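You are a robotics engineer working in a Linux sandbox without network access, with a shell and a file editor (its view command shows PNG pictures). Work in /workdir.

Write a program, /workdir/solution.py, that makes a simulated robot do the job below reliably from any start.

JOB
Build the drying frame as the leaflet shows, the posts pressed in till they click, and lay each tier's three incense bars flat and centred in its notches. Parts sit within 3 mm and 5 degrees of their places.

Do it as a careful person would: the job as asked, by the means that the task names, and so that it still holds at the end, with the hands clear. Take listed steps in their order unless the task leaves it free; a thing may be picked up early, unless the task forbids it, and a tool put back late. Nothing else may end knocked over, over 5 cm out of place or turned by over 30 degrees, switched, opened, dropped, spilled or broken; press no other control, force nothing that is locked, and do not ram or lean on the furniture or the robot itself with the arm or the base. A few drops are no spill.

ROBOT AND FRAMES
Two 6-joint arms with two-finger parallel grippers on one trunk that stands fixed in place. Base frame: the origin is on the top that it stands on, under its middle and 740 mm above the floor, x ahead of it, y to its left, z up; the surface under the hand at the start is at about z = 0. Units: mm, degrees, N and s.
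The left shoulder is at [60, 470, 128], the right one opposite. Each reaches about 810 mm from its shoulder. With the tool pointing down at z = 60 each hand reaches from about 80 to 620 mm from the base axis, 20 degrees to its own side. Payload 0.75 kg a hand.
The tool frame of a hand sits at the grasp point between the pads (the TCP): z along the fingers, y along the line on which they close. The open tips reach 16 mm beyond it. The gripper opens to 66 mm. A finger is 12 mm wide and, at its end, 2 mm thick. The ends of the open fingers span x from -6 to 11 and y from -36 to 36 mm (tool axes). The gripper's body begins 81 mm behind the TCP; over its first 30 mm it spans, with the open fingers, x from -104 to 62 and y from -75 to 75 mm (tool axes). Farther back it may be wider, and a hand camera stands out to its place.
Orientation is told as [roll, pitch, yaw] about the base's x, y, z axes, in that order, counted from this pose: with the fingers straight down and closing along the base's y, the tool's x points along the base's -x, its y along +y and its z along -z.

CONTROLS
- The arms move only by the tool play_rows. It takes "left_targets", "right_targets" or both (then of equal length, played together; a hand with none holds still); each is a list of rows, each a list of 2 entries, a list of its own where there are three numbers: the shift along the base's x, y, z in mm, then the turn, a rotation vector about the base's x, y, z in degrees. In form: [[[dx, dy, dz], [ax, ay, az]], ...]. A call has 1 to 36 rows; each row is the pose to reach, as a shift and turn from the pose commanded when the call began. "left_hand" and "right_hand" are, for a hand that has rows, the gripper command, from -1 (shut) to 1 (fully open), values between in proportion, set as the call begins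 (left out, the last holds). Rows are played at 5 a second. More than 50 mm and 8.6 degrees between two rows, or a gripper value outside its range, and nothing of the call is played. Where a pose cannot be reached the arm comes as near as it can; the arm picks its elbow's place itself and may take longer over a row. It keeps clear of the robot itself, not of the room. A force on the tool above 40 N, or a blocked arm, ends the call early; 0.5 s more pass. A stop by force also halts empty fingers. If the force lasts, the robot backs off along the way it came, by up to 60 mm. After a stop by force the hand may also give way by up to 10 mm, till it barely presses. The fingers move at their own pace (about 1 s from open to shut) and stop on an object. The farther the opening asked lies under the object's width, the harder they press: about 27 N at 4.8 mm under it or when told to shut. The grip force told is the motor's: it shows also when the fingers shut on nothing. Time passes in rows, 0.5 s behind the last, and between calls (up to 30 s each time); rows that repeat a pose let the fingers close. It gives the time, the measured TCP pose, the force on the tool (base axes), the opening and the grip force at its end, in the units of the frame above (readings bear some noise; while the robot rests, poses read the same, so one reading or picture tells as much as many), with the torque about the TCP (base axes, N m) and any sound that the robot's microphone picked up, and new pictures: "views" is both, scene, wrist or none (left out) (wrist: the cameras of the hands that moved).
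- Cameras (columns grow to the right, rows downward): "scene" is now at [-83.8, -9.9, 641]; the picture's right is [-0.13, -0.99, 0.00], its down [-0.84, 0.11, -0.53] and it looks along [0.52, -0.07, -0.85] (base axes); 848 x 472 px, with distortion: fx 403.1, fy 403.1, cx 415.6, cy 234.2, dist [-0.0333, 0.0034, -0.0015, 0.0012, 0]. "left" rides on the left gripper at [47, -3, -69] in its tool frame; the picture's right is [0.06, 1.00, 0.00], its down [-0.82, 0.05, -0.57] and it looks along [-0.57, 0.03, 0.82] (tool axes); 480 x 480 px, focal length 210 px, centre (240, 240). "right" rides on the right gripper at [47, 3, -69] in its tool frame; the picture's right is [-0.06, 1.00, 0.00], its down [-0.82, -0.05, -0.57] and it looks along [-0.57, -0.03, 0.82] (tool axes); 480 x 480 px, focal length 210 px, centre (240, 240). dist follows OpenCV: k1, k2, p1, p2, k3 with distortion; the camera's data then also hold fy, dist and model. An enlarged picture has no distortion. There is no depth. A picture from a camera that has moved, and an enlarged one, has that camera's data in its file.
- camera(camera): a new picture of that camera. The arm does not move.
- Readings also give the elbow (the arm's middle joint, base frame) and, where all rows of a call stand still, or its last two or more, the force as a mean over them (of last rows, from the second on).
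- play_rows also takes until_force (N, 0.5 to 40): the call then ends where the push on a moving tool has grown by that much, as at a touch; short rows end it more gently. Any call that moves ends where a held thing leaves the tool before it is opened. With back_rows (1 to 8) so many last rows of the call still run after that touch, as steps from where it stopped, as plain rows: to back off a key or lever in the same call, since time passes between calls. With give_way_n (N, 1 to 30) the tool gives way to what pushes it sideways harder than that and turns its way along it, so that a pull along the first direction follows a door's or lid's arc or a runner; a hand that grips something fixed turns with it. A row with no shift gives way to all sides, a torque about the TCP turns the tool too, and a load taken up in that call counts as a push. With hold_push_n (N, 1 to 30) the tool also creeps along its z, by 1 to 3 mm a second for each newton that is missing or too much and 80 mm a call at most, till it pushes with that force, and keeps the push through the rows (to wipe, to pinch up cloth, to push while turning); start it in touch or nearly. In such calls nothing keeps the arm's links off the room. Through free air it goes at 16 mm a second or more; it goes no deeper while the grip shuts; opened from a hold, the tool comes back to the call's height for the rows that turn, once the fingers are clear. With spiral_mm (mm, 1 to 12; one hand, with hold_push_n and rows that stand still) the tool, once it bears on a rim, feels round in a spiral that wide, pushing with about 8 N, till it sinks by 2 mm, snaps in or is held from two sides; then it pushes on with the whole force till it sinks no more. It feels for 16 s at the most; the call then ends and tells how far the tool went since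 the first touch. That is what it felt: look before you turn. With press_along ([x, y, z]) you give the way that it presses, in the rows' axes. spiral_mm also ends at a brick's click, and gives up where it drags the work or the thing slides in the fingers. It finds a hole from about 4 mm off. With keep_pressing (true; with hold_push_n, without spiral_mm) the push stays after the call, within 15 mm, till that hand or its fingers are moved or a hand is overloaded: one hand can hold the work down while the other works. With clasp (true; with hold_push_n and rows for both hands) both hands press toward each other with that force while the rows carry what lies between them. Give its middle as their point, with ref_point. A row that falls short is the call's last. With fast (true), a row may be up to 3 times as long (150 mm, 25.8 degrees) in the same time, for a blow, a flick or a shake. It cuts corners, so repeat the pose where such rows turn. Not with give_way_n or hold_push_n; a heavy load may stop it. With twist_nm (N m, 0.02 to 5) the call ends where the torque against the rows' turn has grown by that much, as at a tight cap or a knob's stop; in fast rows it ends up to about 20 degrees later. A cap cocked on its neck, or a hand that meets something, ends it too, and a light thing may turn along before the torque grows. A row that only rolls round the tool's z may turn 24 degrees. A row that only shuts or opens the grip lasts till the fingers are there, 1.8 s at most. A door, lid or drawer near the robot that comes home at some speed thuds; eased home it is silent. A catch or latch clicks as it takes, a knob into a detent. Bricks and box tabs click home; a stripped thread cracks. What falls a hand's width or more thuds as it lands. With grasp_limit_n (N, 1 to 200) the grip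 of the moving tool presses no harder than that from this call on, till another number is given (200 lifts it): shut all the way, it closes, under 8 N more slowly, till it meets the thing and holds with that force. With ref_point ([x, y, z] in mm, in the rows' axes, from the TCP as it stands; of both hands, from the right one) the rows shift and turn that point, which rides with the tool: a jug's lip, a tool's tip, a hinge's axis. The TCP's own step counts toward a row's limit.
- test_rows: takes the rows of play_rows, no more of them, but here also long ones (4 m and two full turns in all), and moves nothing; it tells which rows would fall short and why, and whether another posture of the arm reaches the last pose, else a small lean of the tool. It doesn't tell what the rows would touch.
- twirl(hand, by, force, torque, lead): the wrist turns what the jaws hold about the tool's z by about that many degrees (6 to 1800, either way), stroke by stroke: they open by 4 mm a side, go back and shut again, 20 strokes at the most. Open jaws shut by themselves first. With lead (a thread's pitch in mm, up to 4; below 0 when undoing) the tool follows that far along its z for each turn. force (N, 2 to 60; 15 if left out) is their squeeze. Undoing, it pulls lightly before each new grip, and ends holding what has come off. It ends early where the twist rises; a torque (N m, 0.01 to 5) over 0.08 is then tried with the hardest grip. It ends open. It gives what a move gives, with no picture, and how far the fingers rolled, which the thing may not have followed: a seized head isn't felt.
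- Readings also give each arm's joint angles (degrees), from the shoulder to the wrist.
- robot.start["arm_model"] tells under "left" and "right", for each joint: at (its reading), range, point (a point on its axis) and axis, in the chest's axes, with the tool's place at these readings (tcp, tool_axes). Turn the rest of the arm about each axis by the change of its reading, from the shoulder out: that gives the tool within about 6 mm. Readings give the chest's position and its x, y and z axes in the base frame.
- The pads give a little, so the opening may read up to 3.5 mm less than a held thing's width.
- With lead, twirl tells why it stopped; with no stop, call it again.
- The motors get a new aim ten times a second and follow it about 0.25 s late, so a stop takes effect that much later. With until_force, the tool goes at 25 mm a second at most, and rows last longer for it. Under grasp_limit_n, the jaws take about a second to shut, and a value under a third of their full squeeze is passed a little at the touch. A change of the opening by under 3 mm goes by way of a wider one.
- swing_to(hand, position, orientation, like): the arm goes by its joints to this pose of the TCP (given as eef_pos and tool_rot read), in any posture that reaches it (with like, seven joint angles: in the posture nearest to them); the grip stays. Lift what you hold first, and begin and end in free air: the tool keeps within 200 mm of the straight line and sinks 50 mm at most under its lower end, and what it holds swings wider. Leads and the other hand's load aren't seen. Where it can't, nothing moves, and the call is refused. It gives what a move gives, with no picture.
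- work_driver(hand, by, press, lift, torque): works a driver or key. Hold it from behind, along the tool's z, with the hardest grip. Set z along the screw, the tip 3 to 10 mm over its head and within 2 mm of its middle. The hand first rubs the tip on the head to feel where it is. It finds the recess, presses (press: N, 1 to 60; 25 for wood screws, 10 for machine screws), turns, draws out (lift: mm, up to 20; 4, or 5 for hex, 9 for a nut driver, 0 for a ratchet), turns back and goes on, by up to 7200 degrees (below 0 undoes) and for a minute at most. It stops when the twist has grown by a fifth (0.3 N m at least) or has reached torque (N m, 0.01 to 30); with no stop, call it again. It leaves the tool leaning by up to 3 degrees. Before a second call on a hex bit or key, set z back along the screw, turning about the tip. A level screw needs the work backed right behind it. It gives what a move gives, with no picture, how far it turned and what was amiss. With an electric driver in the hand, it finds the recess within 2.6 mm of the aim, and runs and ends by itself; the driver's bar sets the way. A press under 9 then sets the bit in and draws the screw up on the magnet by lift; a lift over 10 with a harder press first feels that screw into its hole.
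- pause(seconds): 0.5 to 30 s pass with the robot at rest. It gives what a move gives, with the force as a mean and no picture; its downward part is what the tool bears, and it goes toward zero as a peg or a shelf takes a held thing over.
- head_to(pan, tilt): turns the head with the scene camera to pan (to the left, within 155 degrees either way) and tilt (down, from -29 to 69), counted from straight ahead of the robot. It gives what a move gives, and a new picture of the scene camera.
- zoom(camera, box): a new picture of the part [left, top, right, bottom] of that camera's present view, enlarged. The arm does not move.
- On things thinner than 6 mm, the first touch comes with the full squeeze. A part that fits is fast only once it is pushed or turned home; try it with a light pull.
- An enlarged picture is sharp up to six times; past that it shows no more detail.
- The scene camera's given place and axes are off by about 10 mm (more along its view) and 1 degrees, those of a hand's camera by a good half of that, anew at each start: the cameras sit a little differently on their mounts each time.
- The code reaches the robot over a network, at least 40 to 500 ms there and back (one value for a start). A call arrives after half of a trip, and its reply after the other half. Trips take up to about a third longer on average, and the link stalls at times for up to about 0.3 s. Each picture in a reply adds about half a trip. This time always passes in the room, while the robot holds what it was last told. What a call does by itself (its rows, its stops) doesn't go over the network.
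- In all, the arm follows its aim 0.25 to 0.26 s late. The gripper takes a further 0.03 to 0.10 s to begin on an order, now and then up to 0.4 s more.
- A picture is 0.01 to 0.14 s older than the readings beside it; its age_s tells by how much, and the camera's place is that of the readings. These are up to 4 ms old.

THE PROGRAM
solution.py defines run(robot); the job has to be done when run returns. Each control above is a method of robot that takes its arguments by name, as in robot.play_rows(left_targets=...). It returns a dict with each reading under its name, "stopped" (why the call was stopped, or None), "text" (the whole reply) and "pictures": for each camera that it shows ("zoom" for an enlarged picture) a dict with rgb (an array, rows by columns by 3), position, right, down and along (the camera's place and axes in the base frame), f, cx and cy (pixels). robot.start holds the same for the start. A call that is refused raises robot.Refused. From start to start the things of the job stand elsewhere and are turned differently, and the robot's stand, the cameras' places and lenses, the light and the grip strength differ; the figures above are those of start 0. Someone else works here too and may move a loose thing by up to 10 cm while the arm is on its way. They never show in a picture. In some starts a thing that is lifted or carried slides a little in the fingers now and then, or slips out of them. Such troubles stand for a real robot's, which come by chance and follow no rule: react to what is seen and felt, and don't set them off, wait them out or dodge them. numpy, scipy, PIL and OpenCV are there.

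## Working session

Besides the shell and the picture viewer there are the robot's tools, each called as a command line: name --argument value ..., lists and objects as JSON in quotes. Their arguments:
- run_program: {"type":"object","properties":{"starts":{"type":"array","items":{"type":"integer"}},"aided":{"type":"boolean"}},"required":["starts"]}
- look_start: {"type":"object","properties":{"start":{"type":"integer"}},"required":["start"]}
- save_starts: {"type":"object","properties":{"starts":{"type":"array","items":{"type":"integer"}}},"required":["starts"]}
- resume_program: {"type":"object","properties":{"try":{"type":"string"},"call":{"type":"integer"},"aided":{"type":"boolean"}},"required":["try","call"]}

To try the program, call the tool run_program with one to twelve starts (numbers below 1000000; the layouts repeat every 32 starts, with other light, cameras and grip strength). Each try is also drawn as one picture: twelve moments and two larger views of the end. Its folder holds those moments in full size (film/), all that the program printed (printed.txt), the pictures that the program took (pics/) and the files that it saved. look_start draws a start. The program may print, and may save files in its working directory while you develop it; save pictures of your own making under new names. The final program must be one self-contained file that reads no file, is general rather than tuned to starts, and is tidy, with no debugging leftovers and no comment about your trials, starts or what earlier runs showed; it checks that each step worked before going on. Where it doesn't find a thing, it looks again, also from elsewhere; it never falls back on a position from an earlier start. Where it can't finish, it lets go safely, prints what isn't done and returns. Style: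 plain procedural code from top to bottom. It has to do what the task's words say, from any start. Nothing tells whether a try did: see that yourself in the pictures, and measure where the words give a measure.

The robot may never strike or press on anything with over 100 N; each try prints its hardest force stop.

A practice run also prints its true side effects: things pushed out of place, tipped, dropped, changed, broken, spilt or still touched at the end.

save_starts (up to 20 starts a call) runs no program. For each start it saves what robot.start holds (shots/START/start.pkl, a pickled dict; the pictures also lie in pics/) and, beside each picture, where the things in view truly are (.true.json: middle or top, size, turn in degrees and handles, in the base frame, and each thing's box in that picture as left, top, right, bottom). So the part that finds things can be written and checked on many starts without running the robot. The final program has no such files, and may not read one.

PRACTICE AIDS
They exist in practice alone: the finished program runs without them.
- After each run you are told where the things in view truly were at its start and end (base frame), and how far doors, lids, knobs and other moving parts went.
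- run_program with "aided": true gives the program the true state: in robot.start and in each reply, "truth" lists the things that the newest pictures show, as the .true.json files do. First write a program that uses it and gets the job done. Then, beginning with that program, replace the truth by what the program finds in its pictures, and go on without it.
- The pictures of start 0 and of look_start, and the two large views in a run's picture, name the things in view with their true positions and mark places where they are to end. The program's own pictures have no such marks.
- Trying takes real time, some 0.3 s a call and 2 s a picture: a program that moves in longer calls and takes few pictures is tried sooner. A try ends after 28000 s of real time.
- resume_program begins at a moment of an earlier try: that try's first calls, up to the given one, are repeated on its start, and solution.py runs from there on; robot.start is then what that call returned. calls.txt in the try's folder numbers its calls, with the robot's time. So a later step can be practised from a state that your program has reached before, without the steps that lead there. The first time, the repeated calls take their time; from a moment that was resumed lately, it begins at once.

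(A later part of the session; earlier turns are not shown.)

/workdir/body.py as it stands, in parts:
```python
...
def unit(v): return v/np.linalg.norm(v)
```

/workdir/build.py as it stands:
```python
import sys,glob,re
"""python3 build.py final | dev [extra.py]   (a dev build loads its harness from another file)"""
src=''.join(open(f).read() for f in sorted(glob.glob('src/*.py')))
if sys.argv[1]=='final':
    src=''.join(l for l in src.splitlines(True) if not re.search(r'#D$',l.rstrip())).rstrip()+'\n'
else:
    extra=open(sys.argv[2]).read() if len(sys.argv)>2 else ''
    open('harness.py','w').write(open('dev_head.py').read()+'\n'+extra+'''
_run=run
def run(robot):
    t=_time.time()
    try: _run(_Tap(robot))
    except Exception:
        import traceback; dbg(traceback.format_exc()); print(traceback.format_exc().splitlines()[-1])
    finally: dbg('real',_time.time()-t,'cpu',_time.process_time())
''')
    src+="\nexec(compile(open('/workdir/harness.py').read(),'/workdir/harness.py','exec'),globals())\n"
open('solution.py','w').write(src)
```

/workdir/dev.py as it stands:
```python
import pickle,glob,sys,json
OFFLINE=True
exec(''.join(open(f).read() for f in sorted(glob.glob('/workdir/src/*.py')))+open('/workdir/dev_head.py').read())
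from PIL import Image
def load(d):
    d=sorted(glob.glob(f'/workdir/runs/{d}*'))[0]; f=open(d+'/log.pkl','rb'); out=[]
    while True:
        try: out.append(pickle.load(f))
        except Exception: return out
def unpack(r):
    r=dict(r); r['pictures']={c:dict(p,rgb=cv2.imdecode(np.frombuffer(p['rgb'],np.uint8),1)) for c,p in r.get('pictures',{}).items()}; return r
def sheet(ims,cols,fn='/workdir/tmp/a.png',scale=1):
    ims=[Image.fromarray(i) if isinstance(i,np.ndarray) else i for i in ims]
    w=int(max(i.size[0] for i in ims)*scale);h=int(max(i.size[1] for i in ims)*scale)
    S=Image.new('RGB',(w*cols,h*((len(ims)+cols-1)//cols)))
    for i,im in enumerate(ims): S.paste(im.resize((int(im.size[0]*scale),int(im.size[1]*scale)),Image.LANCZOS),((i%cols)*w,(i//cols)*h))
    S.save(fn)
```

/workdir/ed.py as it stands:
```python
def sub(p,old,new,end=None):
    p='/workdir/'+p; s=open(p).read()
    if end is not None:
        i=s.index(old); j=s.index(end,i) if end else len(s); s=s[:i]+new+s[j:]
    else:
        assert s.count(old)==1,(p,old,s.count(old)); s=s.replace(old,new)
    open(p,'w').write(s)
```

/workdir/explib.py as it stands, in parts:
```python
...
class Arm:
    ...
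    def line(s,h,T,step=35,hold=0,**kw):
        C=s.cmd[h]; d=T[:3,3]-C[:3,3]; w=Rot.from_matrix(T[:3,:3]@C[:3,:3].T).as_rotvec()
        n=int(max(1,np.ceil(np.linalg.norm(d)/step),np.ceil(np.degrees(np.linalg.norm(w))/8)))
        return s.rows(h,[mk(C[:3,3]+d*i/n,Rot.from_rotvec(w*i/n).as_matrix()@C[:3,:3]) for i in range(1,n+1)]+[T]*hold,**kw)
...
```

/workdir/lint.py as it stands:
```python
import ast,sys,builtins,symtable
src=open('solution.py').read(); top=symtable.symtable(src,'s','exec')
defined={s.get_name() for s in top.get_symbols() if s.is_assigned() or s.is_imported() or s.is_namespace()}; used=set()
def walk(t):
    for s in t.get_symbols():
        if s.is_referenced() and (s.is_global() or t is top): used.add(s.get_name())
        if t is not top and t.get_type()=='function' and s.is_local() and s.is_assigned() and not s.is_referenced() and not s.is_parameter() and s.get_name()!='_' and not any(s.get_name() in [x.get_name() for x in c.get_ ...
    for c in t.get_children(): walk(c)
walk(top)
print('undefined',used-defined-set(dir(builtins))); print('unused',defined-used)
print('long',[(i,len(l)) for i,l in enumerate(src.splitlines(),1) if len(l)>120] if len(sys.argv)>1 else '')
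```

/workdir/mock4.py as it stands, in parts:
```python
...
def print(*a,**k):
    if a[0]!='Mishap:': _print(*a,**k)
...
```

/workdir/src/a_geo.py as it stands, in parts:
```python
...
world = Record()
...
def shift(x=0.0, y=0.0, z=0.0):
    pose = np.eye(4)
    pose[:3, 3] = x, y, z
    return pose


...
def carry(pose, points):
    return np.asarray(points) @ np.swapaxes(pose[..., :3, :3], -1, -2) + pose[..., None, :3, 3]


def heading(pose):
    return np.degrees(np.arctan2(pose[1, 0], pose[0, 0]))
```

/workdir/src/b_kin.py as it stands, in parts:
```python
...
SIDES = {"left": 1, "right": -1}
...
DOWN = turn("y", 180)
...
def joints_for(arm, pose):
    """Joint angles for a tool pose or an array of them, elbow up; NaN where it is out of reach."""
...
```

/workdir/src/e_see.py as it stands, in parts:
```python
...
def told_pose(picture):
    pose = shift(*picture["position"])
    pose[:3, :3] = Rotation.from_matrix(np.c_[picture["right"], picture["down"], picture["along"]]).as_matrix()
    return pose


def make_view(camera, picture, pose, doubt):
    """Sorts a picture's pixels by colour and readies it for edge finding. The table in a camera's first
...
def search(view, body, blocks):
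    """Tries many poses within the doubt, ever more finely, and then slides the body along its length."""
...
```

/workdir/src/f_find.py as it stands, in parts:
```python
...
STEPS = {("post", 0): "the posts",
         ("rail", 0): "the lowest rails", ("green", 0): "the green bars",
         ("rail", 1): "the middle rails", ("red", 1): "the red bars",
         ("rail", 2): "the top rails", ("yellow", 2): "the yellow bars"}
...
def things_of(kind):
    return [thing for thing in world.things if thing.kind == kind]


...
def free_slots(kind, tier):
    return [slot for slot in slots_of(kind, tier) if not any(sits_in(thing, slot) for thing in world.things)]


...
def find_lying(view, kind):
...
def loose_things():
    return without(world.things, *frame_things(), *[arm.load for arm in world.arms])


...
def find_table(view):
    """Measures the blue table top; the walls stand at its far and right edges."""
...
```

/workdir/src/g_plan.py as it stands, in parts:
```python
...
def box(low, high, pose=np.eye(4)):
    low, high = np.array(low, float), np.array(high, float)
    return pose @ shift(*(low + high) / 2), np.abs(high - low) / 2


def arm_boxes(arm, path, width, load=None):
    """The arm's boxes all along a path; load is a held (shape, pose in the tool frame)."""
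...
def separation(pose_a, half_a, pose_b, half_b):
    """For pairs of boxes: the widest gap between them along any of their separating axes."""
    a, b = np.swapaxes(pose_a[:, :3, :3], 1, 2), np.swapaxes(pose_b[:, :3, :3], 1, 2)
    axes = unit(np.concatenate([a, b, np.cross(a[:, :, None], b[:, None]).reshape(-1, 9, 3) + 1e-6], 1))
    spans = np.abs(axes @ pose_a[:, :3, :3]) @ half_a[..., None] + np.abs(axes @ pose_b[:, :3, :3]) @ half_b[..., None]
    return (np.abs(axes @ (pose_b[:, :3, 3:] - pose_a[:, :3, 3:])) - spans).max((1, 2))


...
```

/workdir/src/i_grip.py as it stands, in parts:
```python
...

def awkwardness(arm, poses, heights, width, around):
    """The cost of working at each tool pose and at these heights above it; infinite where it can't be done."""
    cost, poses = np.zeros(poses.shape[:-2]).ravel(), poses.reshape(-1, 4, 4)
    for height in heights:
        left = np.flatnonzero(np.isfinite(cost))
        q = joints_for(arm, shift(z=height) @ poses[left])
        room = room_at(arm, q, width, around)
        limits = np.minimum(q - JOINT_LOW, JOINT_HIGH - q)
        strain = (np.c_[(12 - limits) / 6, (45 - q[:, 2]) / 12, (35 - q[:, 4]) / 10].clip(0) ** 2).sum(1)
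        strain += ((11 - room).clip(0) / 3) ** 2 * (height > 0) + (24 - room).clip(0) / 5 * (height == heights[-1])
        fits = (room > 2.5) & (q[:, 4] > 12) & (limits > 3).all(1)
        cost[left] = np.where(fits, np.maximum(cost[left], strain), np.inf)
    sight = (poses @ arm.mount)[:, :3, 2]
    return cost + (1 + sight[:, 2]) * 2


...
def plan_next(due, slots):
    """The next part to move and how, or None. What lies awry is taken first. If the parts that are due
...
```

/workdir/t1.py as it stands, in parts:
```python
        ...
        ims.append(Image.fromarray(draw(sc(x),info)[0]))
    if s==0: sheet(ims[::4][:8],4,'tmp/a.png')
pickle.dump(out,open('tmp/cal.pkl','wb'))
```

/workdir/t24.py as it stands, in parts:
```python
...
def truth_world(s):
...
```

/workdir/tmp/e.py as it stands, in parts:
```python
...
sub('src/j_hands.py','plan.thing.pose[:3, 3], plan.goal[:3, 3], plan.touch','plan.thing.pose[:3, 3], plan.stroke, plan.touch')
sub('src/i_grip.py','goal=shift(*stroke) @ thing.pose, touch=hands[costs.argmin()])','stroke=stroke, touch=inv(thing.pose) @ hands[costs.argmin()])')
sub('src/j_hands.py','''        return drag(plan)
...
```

```bash
cd /workdir; cat rp.py | head -20; python3 - <<'E'
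import pickle,re,collections
o=pickle.load(open('/workdir/tmp/body.pkl','rb'))
print(collections.Counter(re.sub(r'[-\d.]+','#',t[3])[:130] for t in o).most_common(12))
E
```

```text
exec(open('/workdir/dev.py').read())
import os,re
class Fake:
    Refused=Exception
    def __init__(s,L,i): s.L=L; s.i=i
    def __getattr__(s,n):
        def call(**k):
            s.i+=1; assert s.L[s.i][0]==n,(s.L[s.i][0],n,s.i); return unpack(s.L[s.i][2])
        return call
_cache={}
def at(run,call):
    """world as of the last checkpoint before this call; robot replays from call+1"""
    d=sorted(glob.glob(f'/workdir/runs/{run}*'))[0]
    if run not in _cache: _cache[run]=load(run)
    L=_cache[run]; w=[f for f in sorted(glob.glob(d+'/w*.pkl')) if int(f[-8:-4])<=call][-1]
    world.__dict__.update(pickle.load(open(w,'rb'))); world.robot=Fake(L,call)
    world.reading=[r for n,k,r in L[:call+1] if 'left_eef_pos' in r][-1]
    return L
def lines(run,pat):
    d=sorted(glob.glob(f'/workdir/runs/{run}*'))[0]
[("left hand would fall short: row # (row #: the arm would meet the robot's body; short by # mm and # degrees; no clear posture reach", 169), ('every row is in reach', 51), ("right hand would fall short: row # (row #: the arm would meet the robot's body; short by # mm and # degrees; no clear posture reac", 36), ('left hand would fall short: row #, # (row #: joint # at its end (# is at the shoulder); short by # mm and # degrees; no clear post', 19), ('left hand would fall short: row #, #, # (row #: joint # at its end (# is at the shoulder); short by # mm and # degrees; no clear p', 8), ('right hand would fall short: row #, # (row #: joint # at its end (# is at the shoulder); short by # mm and # degrees; no clear pos', 8), ('left hand would fall short: row #, #, # (row #: joint # at its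 end (# is at the shoulder); short by # mm and # degrees; another po', 7), ('left hand would fall short: row #, # (row #: joint # at its end (# is at the shoulder); short by # mm and # degrees; another postu', 5), ("left hand would fall short: row # (row #: the arm can't take that pose from this posture; short by # mm and # degrees; another pos", 3), ('right hand would fall short: row #, # (row #: joint # at its end (# is at the shoulder); short by # mm and # degrees; another post', 3), ("left hand would fall short: row # (row #: the arm would meet the robot's body; short by # mm and # degrees; another posture of the", 2), ('left hand would fall short: row # (row #: joint # at its end (# is at the shoulder); short by # mm and # degrees; another posture ', 2)]
```

```bash
cd /workdir; cat > t71.py <<'E'
exec(open('rp.py').read())
o=pickle.load(open('/workdir/tmp/body.pkl','rb'))
arms={n:Record(name=n,shoulder=np.array([60.,470*SIDES[n],128])) for n in SIDES}
rows=[]
for name,A,B,t,w in o:
    m=re.search(r"short: row 5 \(row 5: the arm would meet the robot's body; short by ([\d.]+) mm and ([\d.]+)",t)
    if not m or float(m[2])>1: continue
    P=B.copy(); P[:3,3]+=unit(A[:3,3]-B[:3,3])*float(m[1]); arm=arms[name]; q=joints_for(arm,P)
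    poses,halves=arm_boxes(arm,q,w); poses=poses[0]
    x,y,z=arm.shoulder
    obs=[box((x - 92, y - 92, 0), (x + 92, y + 92, 25)), box((x - 58, y - 58, 0), (x + 58, y + 58, z + 35))]
    S=np.array([separation(poses,halves,np.broadcast_to(p,poses.shape),h) for p,h in obs])[:,2:]
    self_=min(separation(poses[[l]],halves[[l]],poses[[k]],halves[[k]])[0] for l in (0,1) for k in (2,3,len(halves)-1))
    rows.append((S[0].min(),S[1].min(),self_,S[0].argmin()+2,S[1].argmin()+2,P[2,3],q[0]*SIDES[name],q[2],q[4],w))
R=np.array(rows); m=np.minimum(R[:,:2].min(1),3*R[:,2]); print(len(R),np.percentile(m,[0,10,50,75,90,95,100]).round(1))
print(R[np.argsort(-m)][:40].round(0))
E
python3 t71.py
```

```text
207 [-36.  -13.4  12.   22.6  31.1  35.3  42.2]
[[  47.   42.   36.   12.    3.   71.   16.  140.   78.   46.]
 [  44.   41.   71.    3.    3.   45.  -20.  161.   35.   46.]
 [  41.   43.   46.    6.    3.   73.  -23.  140.   83.   46.]
 [  45.   39.   53.    3.    5.   36.   22.  160.   28.   23.]
 [  57.   38.   27.   12.   17.   92.   -6.  139.   87.   46.]
 [  38.   46.   30.   12.   17.   66.  -15.  139.   80.   46.]
 [  38.   39.   64.   16.    3.   25.  -89.  153.   53.   46.]
 [  49.   37.   63.    3.    3.   29.  -31.  156.   45.   46.]
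 [  37.   46.   53.   17.    3.   17.  -82.  152.   46.   46.]
 [  37.   44.   45.   12.   16.   66.   -3.  141.   79.   46.]
 [  36.   37.   36.   12.    3.   62.  -13.  142.   75.   46.]
 [  51.   35.   69.    3.    3.   43.  -33.  157.   42.   46.]
 [  41.   34.   35.    6.    3.   69.  -11.  143.   74.   46.]
 [  34.   39.   43.   16.    3.   37. -120.  151.   54.   46.]
 [  34.   33.   35.   12.    4.   63. -120.  144.   72.   46.]
 [  33.   36.   56.   12.    3.   55.  -77.  148.   70.   46.]
 [  33.   39.   43.   15.    3.   33.   29.  147.   65.   46.]
 [  62.   32.   64.    3.    3.   61. -101.  163.   21.   46.]
 [  32.   40.   52.    6.    4.   64.  -85.  144.   77.   23.]
 [  51.   31.   58.   11.    3.   30.  -10.  157.   35.   23.]
 [  31.   34.   60.   11.    3.   42. -120.  155.   60.   46.]
 [  31.   37.   59.   12.    3.   61.   24.  146.   70.   46.]
 [  31.   39.   66.   16.    4.   33. -100.  154.   48.   46.]
 [  30.   31.   61.    4.    4.   17.  -56.  160.   41.   46.]
 [  30.   32.   26.    6.   17.   70.  -51.  142.   79.   46.]
 [  30.   33.   53.    6.    4.   65.  -41.  147.   76.   46.]
 [  59.   30.   38.    6.    3.   96.    6.  145.   79.   23.]
 [  30.   34.   62.   11.    3.   27.  -79.  156.   40.   46.]
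 [  29.   32.   26.    6.    3.   55.   21.  146.   73.   46.]
 [  28.   33.   42.   12.    3.   55. -100.  144.   71.   46.]
 [  33.   28.   29.   12.    3.   70.  -29.  141.   77.   46.]
 [  27.   31.   29.    6.   16.   68.  -54.  140.   79.   46.]
 [  30.   27.   59.   12.    4.   65. -100.  147.   72.   46.]
 [  29.   27.   39.    9.    3.   42.    5.  151.   57.   46.]
 [  54.   27.   50.   17.    3.   44.  -92.  160.   34.   46.]
 [  26.   30.   47.   11.    4.   25.  -48.  153.   51.   46.]
 [  26.   33.   39.   12.    3.   49.    4.  147.   66.   46.]
 [  47.   26.   63.    4.    4.   53.  -89.  165.   38.   23.]
 [  25.   27.   70.   11.    4.   21.  -86.  157.   48.   46.]
 [  25.   32.   53.    9.    3.   43.    3.  152.   59.   46.]]
```

```bash
cd /workdir; cat > t72.py <<'E'
exec(open('rp.py').read())
from scipy.optimize import least_squares
o=pickle.load(open('/workdir/tmp/body.pkl','rb'))
arms={n:Record(name=n,shoulder=np.array([60.,470*SIDES[n],128])) for n in SIDES}
P=[];W=[]
for name,A,B,t,w in o:
    m=re.search(r"short: row 5 \(row 5: the arm would meet the robot's body; short by ([\d.]+) mm and ([\d.]+)",t)
    if not m or float(m[2])>1: continue
    p=B.copy(); p[:3,3]+=unit(A[:3,3]-B[:3,3])*float(m[1]); p[:2,3]-=arms[name].shoulder[:2]; P.append(p); W.append(SIDES[name])
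P=np.array(P);W=np.array(W)
r=norm(P[:,:2,3],axis=1); b=np.degrees(np.arctan2(P[:,1,3],P[:,0,3]))
import matplotlib; matplotlib.use('Agg'); import matplotlib.pyplot as plt
f,a=plt.subplots(2,3,figsize=(16,10))
for k,back in enumerate((0,80,160)):
    p=carry(P,[[0,0,-back]])[:,0]; r=norm(p[:,:2],axis=1)
    a[0,k].scatter(r,p[:,2],c=b*W,s=14); a[0,k].set_aspect(1); a[0,k].set_title(f'back {back}'); a[1,k].scatter(p[:,0],p[:,1]*W,c=p[:,2],s=14); a[1,k].set_aspect(1)
plt.savefig('tmp/a.png',dpi=80)
E
python3 t72.py
```

```text
Traceback (most recent call last):
  File "/workdir/t72.py", line 12, in <module>
    import matplotlib; matplotlib.use('Agg'); import matplotlib.pyplot as plt
    ^^^^^^^^^^^^^^^^^
ModuleNotFoundError: No module named 'matplotlib'
```

```bash
cd /workdir; python3 - <<'E'
s=open('t72.py').read(); s=s[:s.index('import matplotlib')]
s+='''
im=np.full((900,1500,3),255,np.uint8)
def col(t): return tuple(int(c) for c in cv2.applyColorMap(np.uint8([[np.clip(t,0,1)*255]]),cv2.COLORMAP_JET)[0,0])
for k,back in enumerate((0,60,110)):
    p=carry(P,[[0,0,-back]])[:,0]; r=norm(p[:,:2],axis=1)
    for g in range(0,400,50):
        cv2.line(im,(k*500,440-g),(k*500+480,440-g),(220,)*3); cv2.line(im,(k*500+int(g*1.5),40),(k*500+int(g*1.5),440),(220,)*3) if g<320 else 0
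    for g in range(-200,250,50):
        cv2.line(im,(k*500+250+g,460),(k*500+250+g,890),(220,)*3); cv2.line(im,(k*500+20,650+g),(k*500+480,650+g),(220,)*3)
    for i in range(len(p)):
        cv2.circle(im,(k*500+int(r[i]*1.5),440-int(p[i,2])),3,col((b[i]*W[i]+125)/135),-1)
        cv2.circle(im,(k*500+250+int(p[i,0]),650-int(p[i,1]*W[i])),3,col(p[i,2]/350),-1)
cv2.imwrite('tmp/a.png',im)
'''
open('t72.py','w').write(s)
E
python3 t72.py
```

```text
(no output)
```

View /workdir/tmp/a.png

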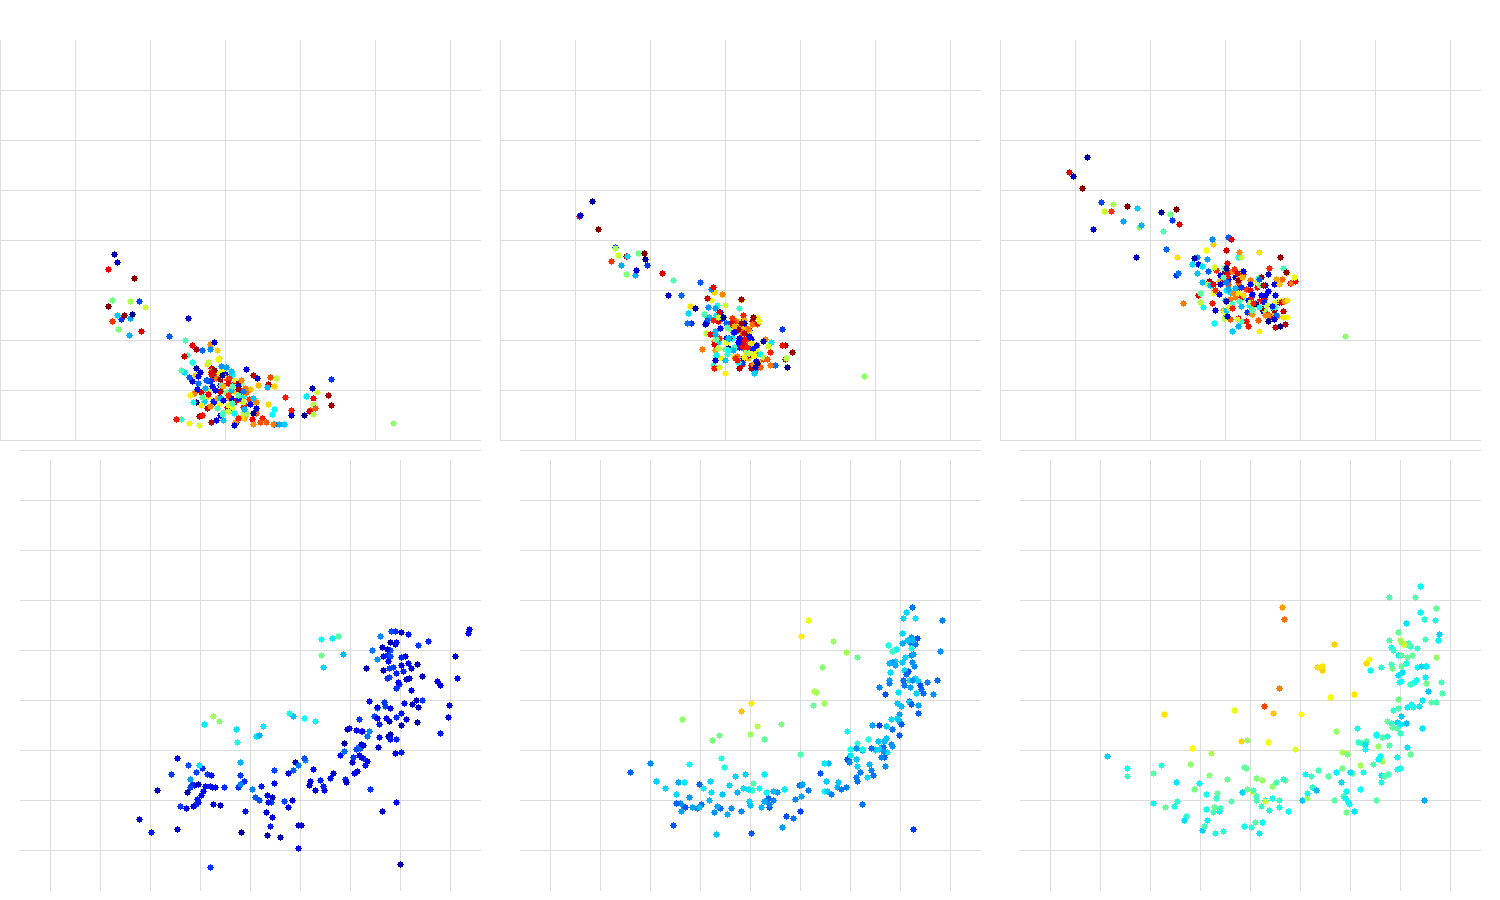

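```bash
cd /workdir; python3 - <<'E'
s=open('t72.py').read(); s=s[:s.index('im=np.full')]
s+='''
ok=r<240; P=P[ok]
def cyl(p,R,H): 
    d=np.stack([norm(p[...,:2],axis=-1)-R,p[...,2]-H],-1); return norm(d.clip(0),axis=-1)+d.max(-1).clip(None,0)
def models(name,x):
    if name=='axis':   # capsule along tool axis vs cylinder
        R,H,z0,z1,r0,r1=x; t=np.linspace(0,1,12); pts=np.c_[0*t,0*t,z0+(z1-z0)*t]
        return (cyl(carry(P,pts),R,H)-(r0+(r1-r0)*t)).min(1)
    if name=='sph':
        R,H=x[:2]; S=x[2:].reshape(-1,4); S=np.vstack([S,S*[1,-1,1,1]])
        return (cyl(carry(P,S[:,:3]),R,H)-S[:,3]).min(1)
rnd=np.random.default_rng(0)
for name,x0 in (('axis',[80,30,0,-100,50,80]),('sph',[80,30,0,30,-60,60]),('sph',[80,30,0,30,-20,50,-40,0,-100,50]),('sph',[80,30,0,30,-10,40,-60,0,-100,40,0,50,-90,40])):
    best=min((least_squares(lambda x:models(name,x),np.array(x0)+rnd.normal(0,15,len(x0)),loss='soft_l1',f_scale=3) for _ in range(25)),key=lambda s:s.cost)
    print(name,best.x.round(0),np.percentile(best.fun,[0,5,25,50,75,95,100]).round(1))
'''
open('t73.py','w').write(s)
E
python3 t73.py
```

```text
axis [ 37.  51. -30. -90. 118. 142.] [-29.5 -19.4  -8.    0.4   5.2  14.   46.5]
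sph [-225. -121.   -3.   20.  -57.  432.] [-23.2 -15.2  -5.7  -0.1   6.2  18.   24.1]
sph [ 25.  48.  -2.  22. -19. 113.  -2.  28. -95. 139.] [-23.  -13.3  -4.2   0.1   3.9  10.1  44.8]
sph [  28.   48.   -2.   22.  -18.  110. -265. -107.  195.   20.   -2.  -28.  -95.  137.] [-22.6 -13.   -4.4   0.    3.7   9.5  47. ]
```

```bash
cd /workdir; python3 - <<'E'
s=open('t72.py').read(); s=s[:s.index('im=np.full')]
s+='''
ok=r<240; P=P[ok]
res=[]
for back in range(20,120,10):
    for h in range(-120,80,10):
        d=norm(carry(P,[[0,0,-back]])[:,0]-[0,0,h],axis=1); res.append((d.std(),back,h,np.percentile(d,[0,5,25,50,75,95,100]).round()))
for x in sorted(res,key=lambda x:x[0])[:5]+sorted([x for x in res if x[2]==0],key=lambda x:x[0])[:3]: print(x)
for pos,rot in (([115.5, 313.4, 32.3],[-1.9, -9.2, 22.1]),):
    p=shift(*pos); p[:3,:3]=Rotation.from_euler('xyz',rot,degrees=True).as_matrix(); p=p@DOWN; print(norm(carry(p,[[0,0,-60]])[0]-[60,470,0]))
'''
open('t73.py','w').write(s)
E
python3 t73.py; cat mock.py | head -80
```

```text
(np.float64(11.525788369956068), 60, 40, array([144., 153., 164., 173., 178., 191., 209.]))
(np.float64(11.530339701672231), 70, 50, array([142., 152., 165., 173., 179., 192., 207.]))
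(np.float64(11.539655230964602), 70, 40, array([145., 156., 169., 178., 183., 196., 217.]))
(np.float64(11.582756410726844), 60, 30, array([148., 157., 169., 177., 182., 196., 218.]))
(np.float64(11.72904594187141), 60, 50, array([141., 149., 160., 169., 175., 186., 199.]))
(np.float64(12.796084539803243), 50, 0, array([153., 166., 179., 186., 193., 205., 239.]))
(np.float64(12.810749672060979), 60, 0, array([160., 172., 184., 192., 199., 211., 247.]))
(np.float64(13.272098351802223), 70, 0, array([166., 176., 190., 198., 205., 218., 255.]))
188.55898760275463
"""kinematic stand-in for the robot: catches python errors in planning and handling"""
exec(open('t24.py').read().split("if __name__")[0])
QUIET=True; _dbg=dbg
def dbg(*a):
    if not QUIET or a[0] in('plan','MISHAP','turn'): _dbg(*a)
snap=lambda *a:None
class Mock:
    class Refused(Exception): pass
    def __init__(s):
        s.r=dict(world.reading); s.cmd={a.name:a.command for a in world.arms}; s.n=0
    def play_rows(s,**k):
        s.n+=1; s.r=dict(s.r,stopped=None,heard='snap')
        for a in world.arms:
            n=a.name
            if n+'_targets' in k:
                rows=np.array(k[n+'_targets']).reshape(-1,6); assert np.isfinite(rows).all() and len(rows)<=36
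                P=[s.cmd[n]]+[nudged(s.cmd[n],r) for r in rows]
                for p,q in zip(P,P[1:]): g=gap(p,q); assert norm(g[:3])<50 and norm(g[3:])<8.6,g
                s.cmd[n]=P[-1]; s.r['time_s']=round(s.r['time_s']+len(rows)/5+1,1)
                q=joints_for(a,P[-1]); q=q+LAG[:,0]+LAG[:,1]*weight_torques(a,q); assert np.isfinite(q).all(); T=tool_at(a,q)
                s.r[n+'_eef_pos']=T[:3,3]; s.r[n+'_tool_rot']=Rotation.from_matrix((T@inv(DOWN))[:3,:3]).as_euler('xyz',degrees=True)
                s.r[n+'_joint angles']=np.insert(q*([-1,1,1,-1,1,-1] if n=='left' else 1),2,0)
                if a.load: a.load.pose=T@a.in_hand
                if n+'_hand' in k:
                    w=(k[n+'_hand']+1)*33
                    for t in world.things:
                        o=inv(t.pose)@T@shift(*PAD); h=SHAPES[t.kind].size/2
                        if t is a.load: w=max(w,2*h[1]-1); t.pose=T@a.in_hand
                        elif (np.abs(o[:3,3])<h+2).all(): w=max(w,(2*h[1] if t.kind=='post' else 2*h[np.abs(o[:3,1]).argmax()])-1)
                    s.r[n+'_width']=w
        return s.r
def fit(views,bodies,others=(),sought=None):
    for b in bodies: b.match=np.ones(len(views)); b.shown=np.ones(len(views))*100
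def search(*a): pass
def filled(*a): return 1,1
def hand_view(arm): return Record(eye=guess(tool(arm)@arm.mount,np.zeros(6)))
def scene_view(*a): return Record(eye=guess(np.eye(4),np.zeros(6)))
def survey(): world.sure=True
def test_threaded(view,slot,others): return Record(pose=world.base.pose@slot,score=1,match=1,shown=1,in_sight=1)
def setup(s):
    truth_world(s); world.robot=Mock(); world.random=np.random.default_rng(0); world.snapped=False; world.mishaps=0; world.corrections=0; world.upset=False; world.sure=True
    for a in world.arms: a.parked=True; follow(a,joint_line(joints(a),a.rest))
    for k in NEEDED:
        if lacking(k): print('lacks',k,lacking(k))
if __name__=='__main__':
    for s in map(int,sys.argv[1:]):
        setup(s); t=time.time()
        wake_up=lambda r:None; get_bearings=lambda:None
        run(None); print(s,'calls',world.robot.n,'cpu',time.time()-t)
```

```bash
cd /workdir; python3 - <<'E'
from ed import sub
import inspect; print(inspect.signature(sub))
sub('src/i_grip.py','''        strain += ((11 - room).clip(0) / 3) ** 2 * (height > 0) + (24 - room).clip(0) / 5 * (height == heights[-1])
''','''        strain += ((11 - room).clip(0) / 3) ** 2 * (height > 0) + (24 - room).clip(0) / 5 * (height == heights[-1])
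        strain += (near_own_foot(arm, shift(z=height) @ poses[left]) / 6) ** 2
''')
sub('src/i_grip.py','''def awkwardness(''','''def near_own_foot(arm, poses):
    """How far the hand reaches into the zone round the arm's foot where the robot may refuse to go on."""
    return (200 - norm(carry(poses, [[0, 0, -60]])[:, 0] - [*arm.shoulder[:2], 40], axis=1)).clip(0)


def awkwardness(''')
E
cat t24.py | head -40; ls shots
```

```text
(p, old, new, end=None)
exec(open('dev.py').read())
import time
KN={'base':'base','rail':'rail','pine':'green','rose':'red','sandal':'yellow','holder':'holder','post':'post'}
def truth_world(s):
    world.reading=pickle.load(open(f'shots/{s}/start.pkl','rb')); world.things=[]; world.balance={}; world.scene_error=np.eye(4)
    world.arms=[new_arm(n) for n in SIDES]
    for arm in world.arms:
        arm.mount=built_mount(arm); arm.rest=joints_for(arm, shift(290, 400 * SIDES[arm.name], 275) @ DOWN)
    seen=[]
    for f in glob.glob(f'shots/{s}/pics/*.true.json'):
        for x in json.load(open(f))['things']:
            if (x['name'],x['centre']) in seen: continue
            seen.append((x['name'],x['centre']))
            k=[b for n,b in KN.items() if n in x['name']]
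            if not k: print('??',x); continue
            k=k[0]; P=shift(*x['centre'][:2],SHAPES[k].size[2]/2)@turn('z',x['yaw']+(90 if k=='base' else 0))
            if k=='post': P=shift(*x['centre'])@STANDING
            add_thing(k,P)
    world.base=things_of('base')[0]; world.base.pose=shift(*world.base.pose[:3, 3]) @ turn("z", (heading(world.base.pose) + 90) % 180 - 90)
    p=world.reading['pictures']['scene']; v=make_view('scene',p,told_pose(p),np.zeros(6)); find_table(v)
    world.far=max(world.far,world.base.pose[0,3]+320); world.leaflet=(world.base.pose[0,3]+115,world.base.pose[1,3]-220,world.base.pose[1,3]+220); world.right=-600
    global dbg
    add_thing('holder',pickle.load(open(f'shots/{s%32}/holder.pkl','rb')))
    for h in things_of('holder'):
        for seat in HOLDER_SEATS: add_thing('post',h.pose@seat)
    return v

def lean_of(T): return round(np.degrees(np.arccos(-T[2,2])))
if __name__=='__main__':
  for s in map(int,sys.argv[1:]):
    v=truth_world(s); t=time.time(); out=[]
    for kind,tier in [('post',0)]+[(k,t_) for t_,c in enumerate(TIERS) for k in ('rail',c)]:
        slots=slots_of(kind,tier); out.append('|')
        while slots:
            things=[x for x in things_of(kind) if x.slot is None]
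            if not things: break
            try:
                p=plan_move(things,slots[:1] if kind=='post' else slots); th,sl=p.thing,p.goal; out.append(f'{p.arm.name[0].upper()}{p.cost:.0f}/{lean_of(p.pose@p.grip)}')
                if not p.in_frame: out[-1]+='>'; th.pose=sl; continue
            except Trouble:
0
1
10
11
12
13
14
15
16
17
18
19
2
3
32
33
34
35
36
37
38
39
4
40
41
42
43
44
45
46
47
48
49
5
50
51
6
7
8
9
```

save_starts --starts '[20,21,22,23,24,25]'

```text
shots/20: start.pkl, pics/000_scene.true.json, pics/000_right.true.json, pics/000_left.true.json
shots/21: start.pkl, pics/000_scene.true.json, pics/000_right.true.json, pics/000_left.true.json
shots/22: start.pkl, pics/000_scene.true.json, pics/000_right.true.json, pics/000_left.true.json
shots/23: start.pkl, pics/000_scene.true.json, pics/000_right.true.json, pics/000_left.true.json
shots/24: start.pkl, pics/000_scene.true.json, pics/000_right.true.json, pics/000_left.true.json
shots/25: start.pkl, pics/000_scene.true.json, pics/000_right.true.json, pics/000_left.true.json
```

```bash
cd /workdir; python3 build.py dev; cat dev.py | head -30; cat > t74.py <<'E'
exec(open('dev.py').read())
dbg=lambda *a:None
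for s in map(int,sys.argv[1:]):
    d=sorted(glob.glob(f'runs/*_start{s}'))[0]; f=sorted(glob.glob(d+'/pics/*_zoom.png'))[0]
    p=json.load(open(f[:-3]+'json')); p['rgb']=cv2.imread(f)[...,::-1]
    world.things=[]; world.balance={}; world.upset=False; world.mirages=[]
    v=make_view('scene',p,told_pose(p),np.zeros(6)); find_table(v); find_lying(v,'base'); find_lying(v,'holder')
    h=things_of('holder')[0].pose; print(s,h[:3,3],heading(h)); pickle.dump(h,open(f'shots/{s}/holder.pkl','wb'))
E
python3 t74.py 20 21 22 23 24 25
```

```text
import pickle,glob,sys,json
OFFLINE=True
exec(''.join(open(f).read() for f in sorted(glob.glob('/workdir/src/*.py')))+open('/workdir/dev_head.py').read())
from PIL import Image
def load(d):
    d=sorted(glob.glob(f'/workdir/runs/{d}*'))[0]; f=open(d+'/log.pkl','rb'); out=[]
    while True:
        try: out.append(pickle.load(f))
        except Exception: return out
def unpack(r):
    r=dict(r); r['pictures']={c:dict(p,rgb=cv2.imdecode(np.frombuffer(p['rgb'],np.uint8),1)) for c,p in r.get('pictures',{}).items()}; return r
def sheet(ims,cols,fn='/workdir/tmp/a.png',scale=1):
    ims=[Image.fromarray(i) if isinstance(i,np.ndarray) else i for i in ims]
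    w=int(max(i.size[0] for i in ims)*scale);h=int(max(i.size[1] for i in ims)*scale)
    S=Image.new('RGB',(w*cols,h*((len(ims)+cols-1)//cols)))
    for i,im in enumerate(ims): S.paste(im.resize((int(im.size[0]*scale),int(im.size[1]*scale)),Image.LANCZOS),((i%cols)*w,(i//cols)*h))
    S.save(fn)
20 [408.25 230.61  12.  ] 14.994700982799856
21 [416.28 355.46  12.  ] 9.522435947246485
22 [436.6  288.59  12.  ] 172.21712029204707
23 [474.18 325.66  12.  ] -1.3070612007760904
24 [410.54 258.04  12.  ] 164.59464199820306
25 [418.82 315.74  12.  ] -0.46766991225950694
```

```bash
cd /workdir; cat > t75.py <<'E'
"""plan costs on all layouts, with and without the foot zone"""
exec(open('t24.py').read().split("if __name__")[0])
dbg=lambda *a:None
_n=near_own_foot
for s in map(int,sys.argv[1:]):
    v=truth_world(s); world.random=np.random.default_rng(0); world.mishaps=0; world.upset=False; out=[]
    for kind,tier in STEPS:
        while free_slots(kind,tier) and len(out)<30:
            due=[x for x in loose_things() if x.kind==kind]
            if not due: out.append('lack'); break
            p=plan_next(due,free_slots(kind,tier)[:1 if kind=='post' else None])
            if p is None: out.append('NONE'); break
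            d=_n(p.arm,(p.pose@p.grip)[None])[0]
            out.append(f'{p.arm.name[0].upper()}{p.cost:.0f}'+(f'[{d:.0f}]' if d>0 else '')+('' if p.in_frame else '>'))
            if p.in_frame: p.thing.slot=p.goal; p.thing.pose=world.base.pose@p.goal
            else: p.thing.pose=p.goal
    print(s,' '.join(out),flush=True)
E
nproc; (python3 t75.py 0 1 2 3 4 5 6 7 8 9 10 11 12 > tmp/o1.txt 2>&1 & python3 t75.py 13 14 15 16 17 18 19 20 21 22 23 24 25 > tmp/o2.txt 2>&1; wait); cat tmp/o1.txt tmp/o2.txt
```

```text
2
0 L2 L1 L1 L0 R1 L3 L1 L3 L10 L1 R2 R1 R2 R3 R0 L0 R1 R6 R3
1 L2 L1 L1 L0 R1 L5 R1 L4 L9 R4 R1 R1 R2 L4 L6 L12> R0 R1 R1 R2
2 L2 L1 L1 L0 R1 L2 L1 L2 L15> R4 R0 L0 L1 R2 R3 R0 L1 R1 R1 R2
3 L2 L1 L1 L0 R2 L2 L1 L3 L13> R3 R4 R4 R1 R2 R5 L7 L6 R1 R1 R5[8]
4 L2 L1 L1 L0 R1 L3 L1 L3 L8 R0 R3 R1 R7 R3 L5 L13> R0 R1 R1 R2
5 L3 L1 L1 L0 R1 L3 R1 L5 L13> R2 R0 L3 R1 R4 L5 R2 L4 R1 R1 R4
6 L2 L1 L1 L0 R1 L3 R1 L4 L11 R0 L1 R1 R2 R2 R0 L1 R1 R2 R2
7 L2 L1 L1 L0 R1 L2 L2 L3 L9 L1 R2 R1 R2 R5 L0 R4 R1 R1 R2
8 L2 L1 L1 L0 R1 L4 L1 L3 L13> R2 R2 R1 R1 R4 R4 L7 L17> R0 R1 R1 R2
9 L2 L1 L1 L0 R1 L3 R1 L3 L11 R1 L1 R1 R2 R4 R1 L1 R1 R1 R2
10 L2 L1 L1 L0 R1 L2 L1 L4 L8 L0 R2 R1 R2 R4 R0 L1[3] R1 R2 R2
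11 L3 L1 L1 L0 R1 L3 L2 L5 L14> R3 R1 L3 R1 R2 R7 R0 L3 R1 R1 R2
12 L2 L1 L1 L0 R1 L2 R1 L3 L14> R2 L1 R2 R2 R1 R6 R1 L3 R1 R2 R2
13 L4 L1 L1 L0 R1 R2 L3 L9 L13> R2 R1 L2 R1 R2 R6 L2 L12> R0 R1 R1 R2
14 L3 L1 L1 L0 R1 R2 R2 L7 L12> R2 R2 L4 R1 R4 R2 L1 R8 R1 R1 R2
15 L1 L1 L0 L0 L1 R1 L1 L2 L3 R0 L1 L1 L4 R7 R0 L2 R1 R1 R2
16 L1 L1 L0 L0 R1 R1 L1 L2 L5 L0 R2 R1 R2 R3 L2 L13> R0 R1 R1 R2
17 L1 L0 L0 L0 R1 L1 L1 L2 L3 R0 L0 R1 L2 L2 L1 R2 R1 R1 R2
18 L2 L1 L1 L0 R1 L2 L2 L3 R7 R0 L1 R1 R2 R3 R0 L14 R1 R1 R2
19 L0 L0 L0 L0 R1 L1 L1 L3 L2 R0 R1 L1 L4 L19> L2 L1 L14> L1 R1 R1 R2
20 L2 L1 L1 L0 R1 L3 R1 L3 R8 R1 L1 R1 R2 R7 R1 L3 R1 R1 R2
21 L1 L0 L0 L0 L1 R1 L1 L2 L3 L1 L4 L1 L4 R6 R9 R2 R1 R1 R2
22 L3 L1 L1 L0 R1 L3 R1 L5 L13> R2 L1 R2 R2 R4 R2 L1 R3 R1 R1 R2
23 L1 L0 L3 L1 R1 L3 R1 L5 L12> R3 L1 R2 R1 R2 R18> R2 L1 R7 R1 R2 R4
24 L1 L1 L0 L0 R1 L1 R1 L2 L4 L2 R2 L1 R2 R7 R1 L7[6] R1 R1 R2
25 L1 L1 L0 L0 R1 L1 L1 L2 L4 R0 L2 L1 R2 L4 L0 R0 R1 R1 R3
```

```bash
cd /workdir; python3 build.py final; python3 lint.py x | tail -3; cp solution.py old/solution_035.py
```

```text
undefined set()
unused {'run'}
long []
```

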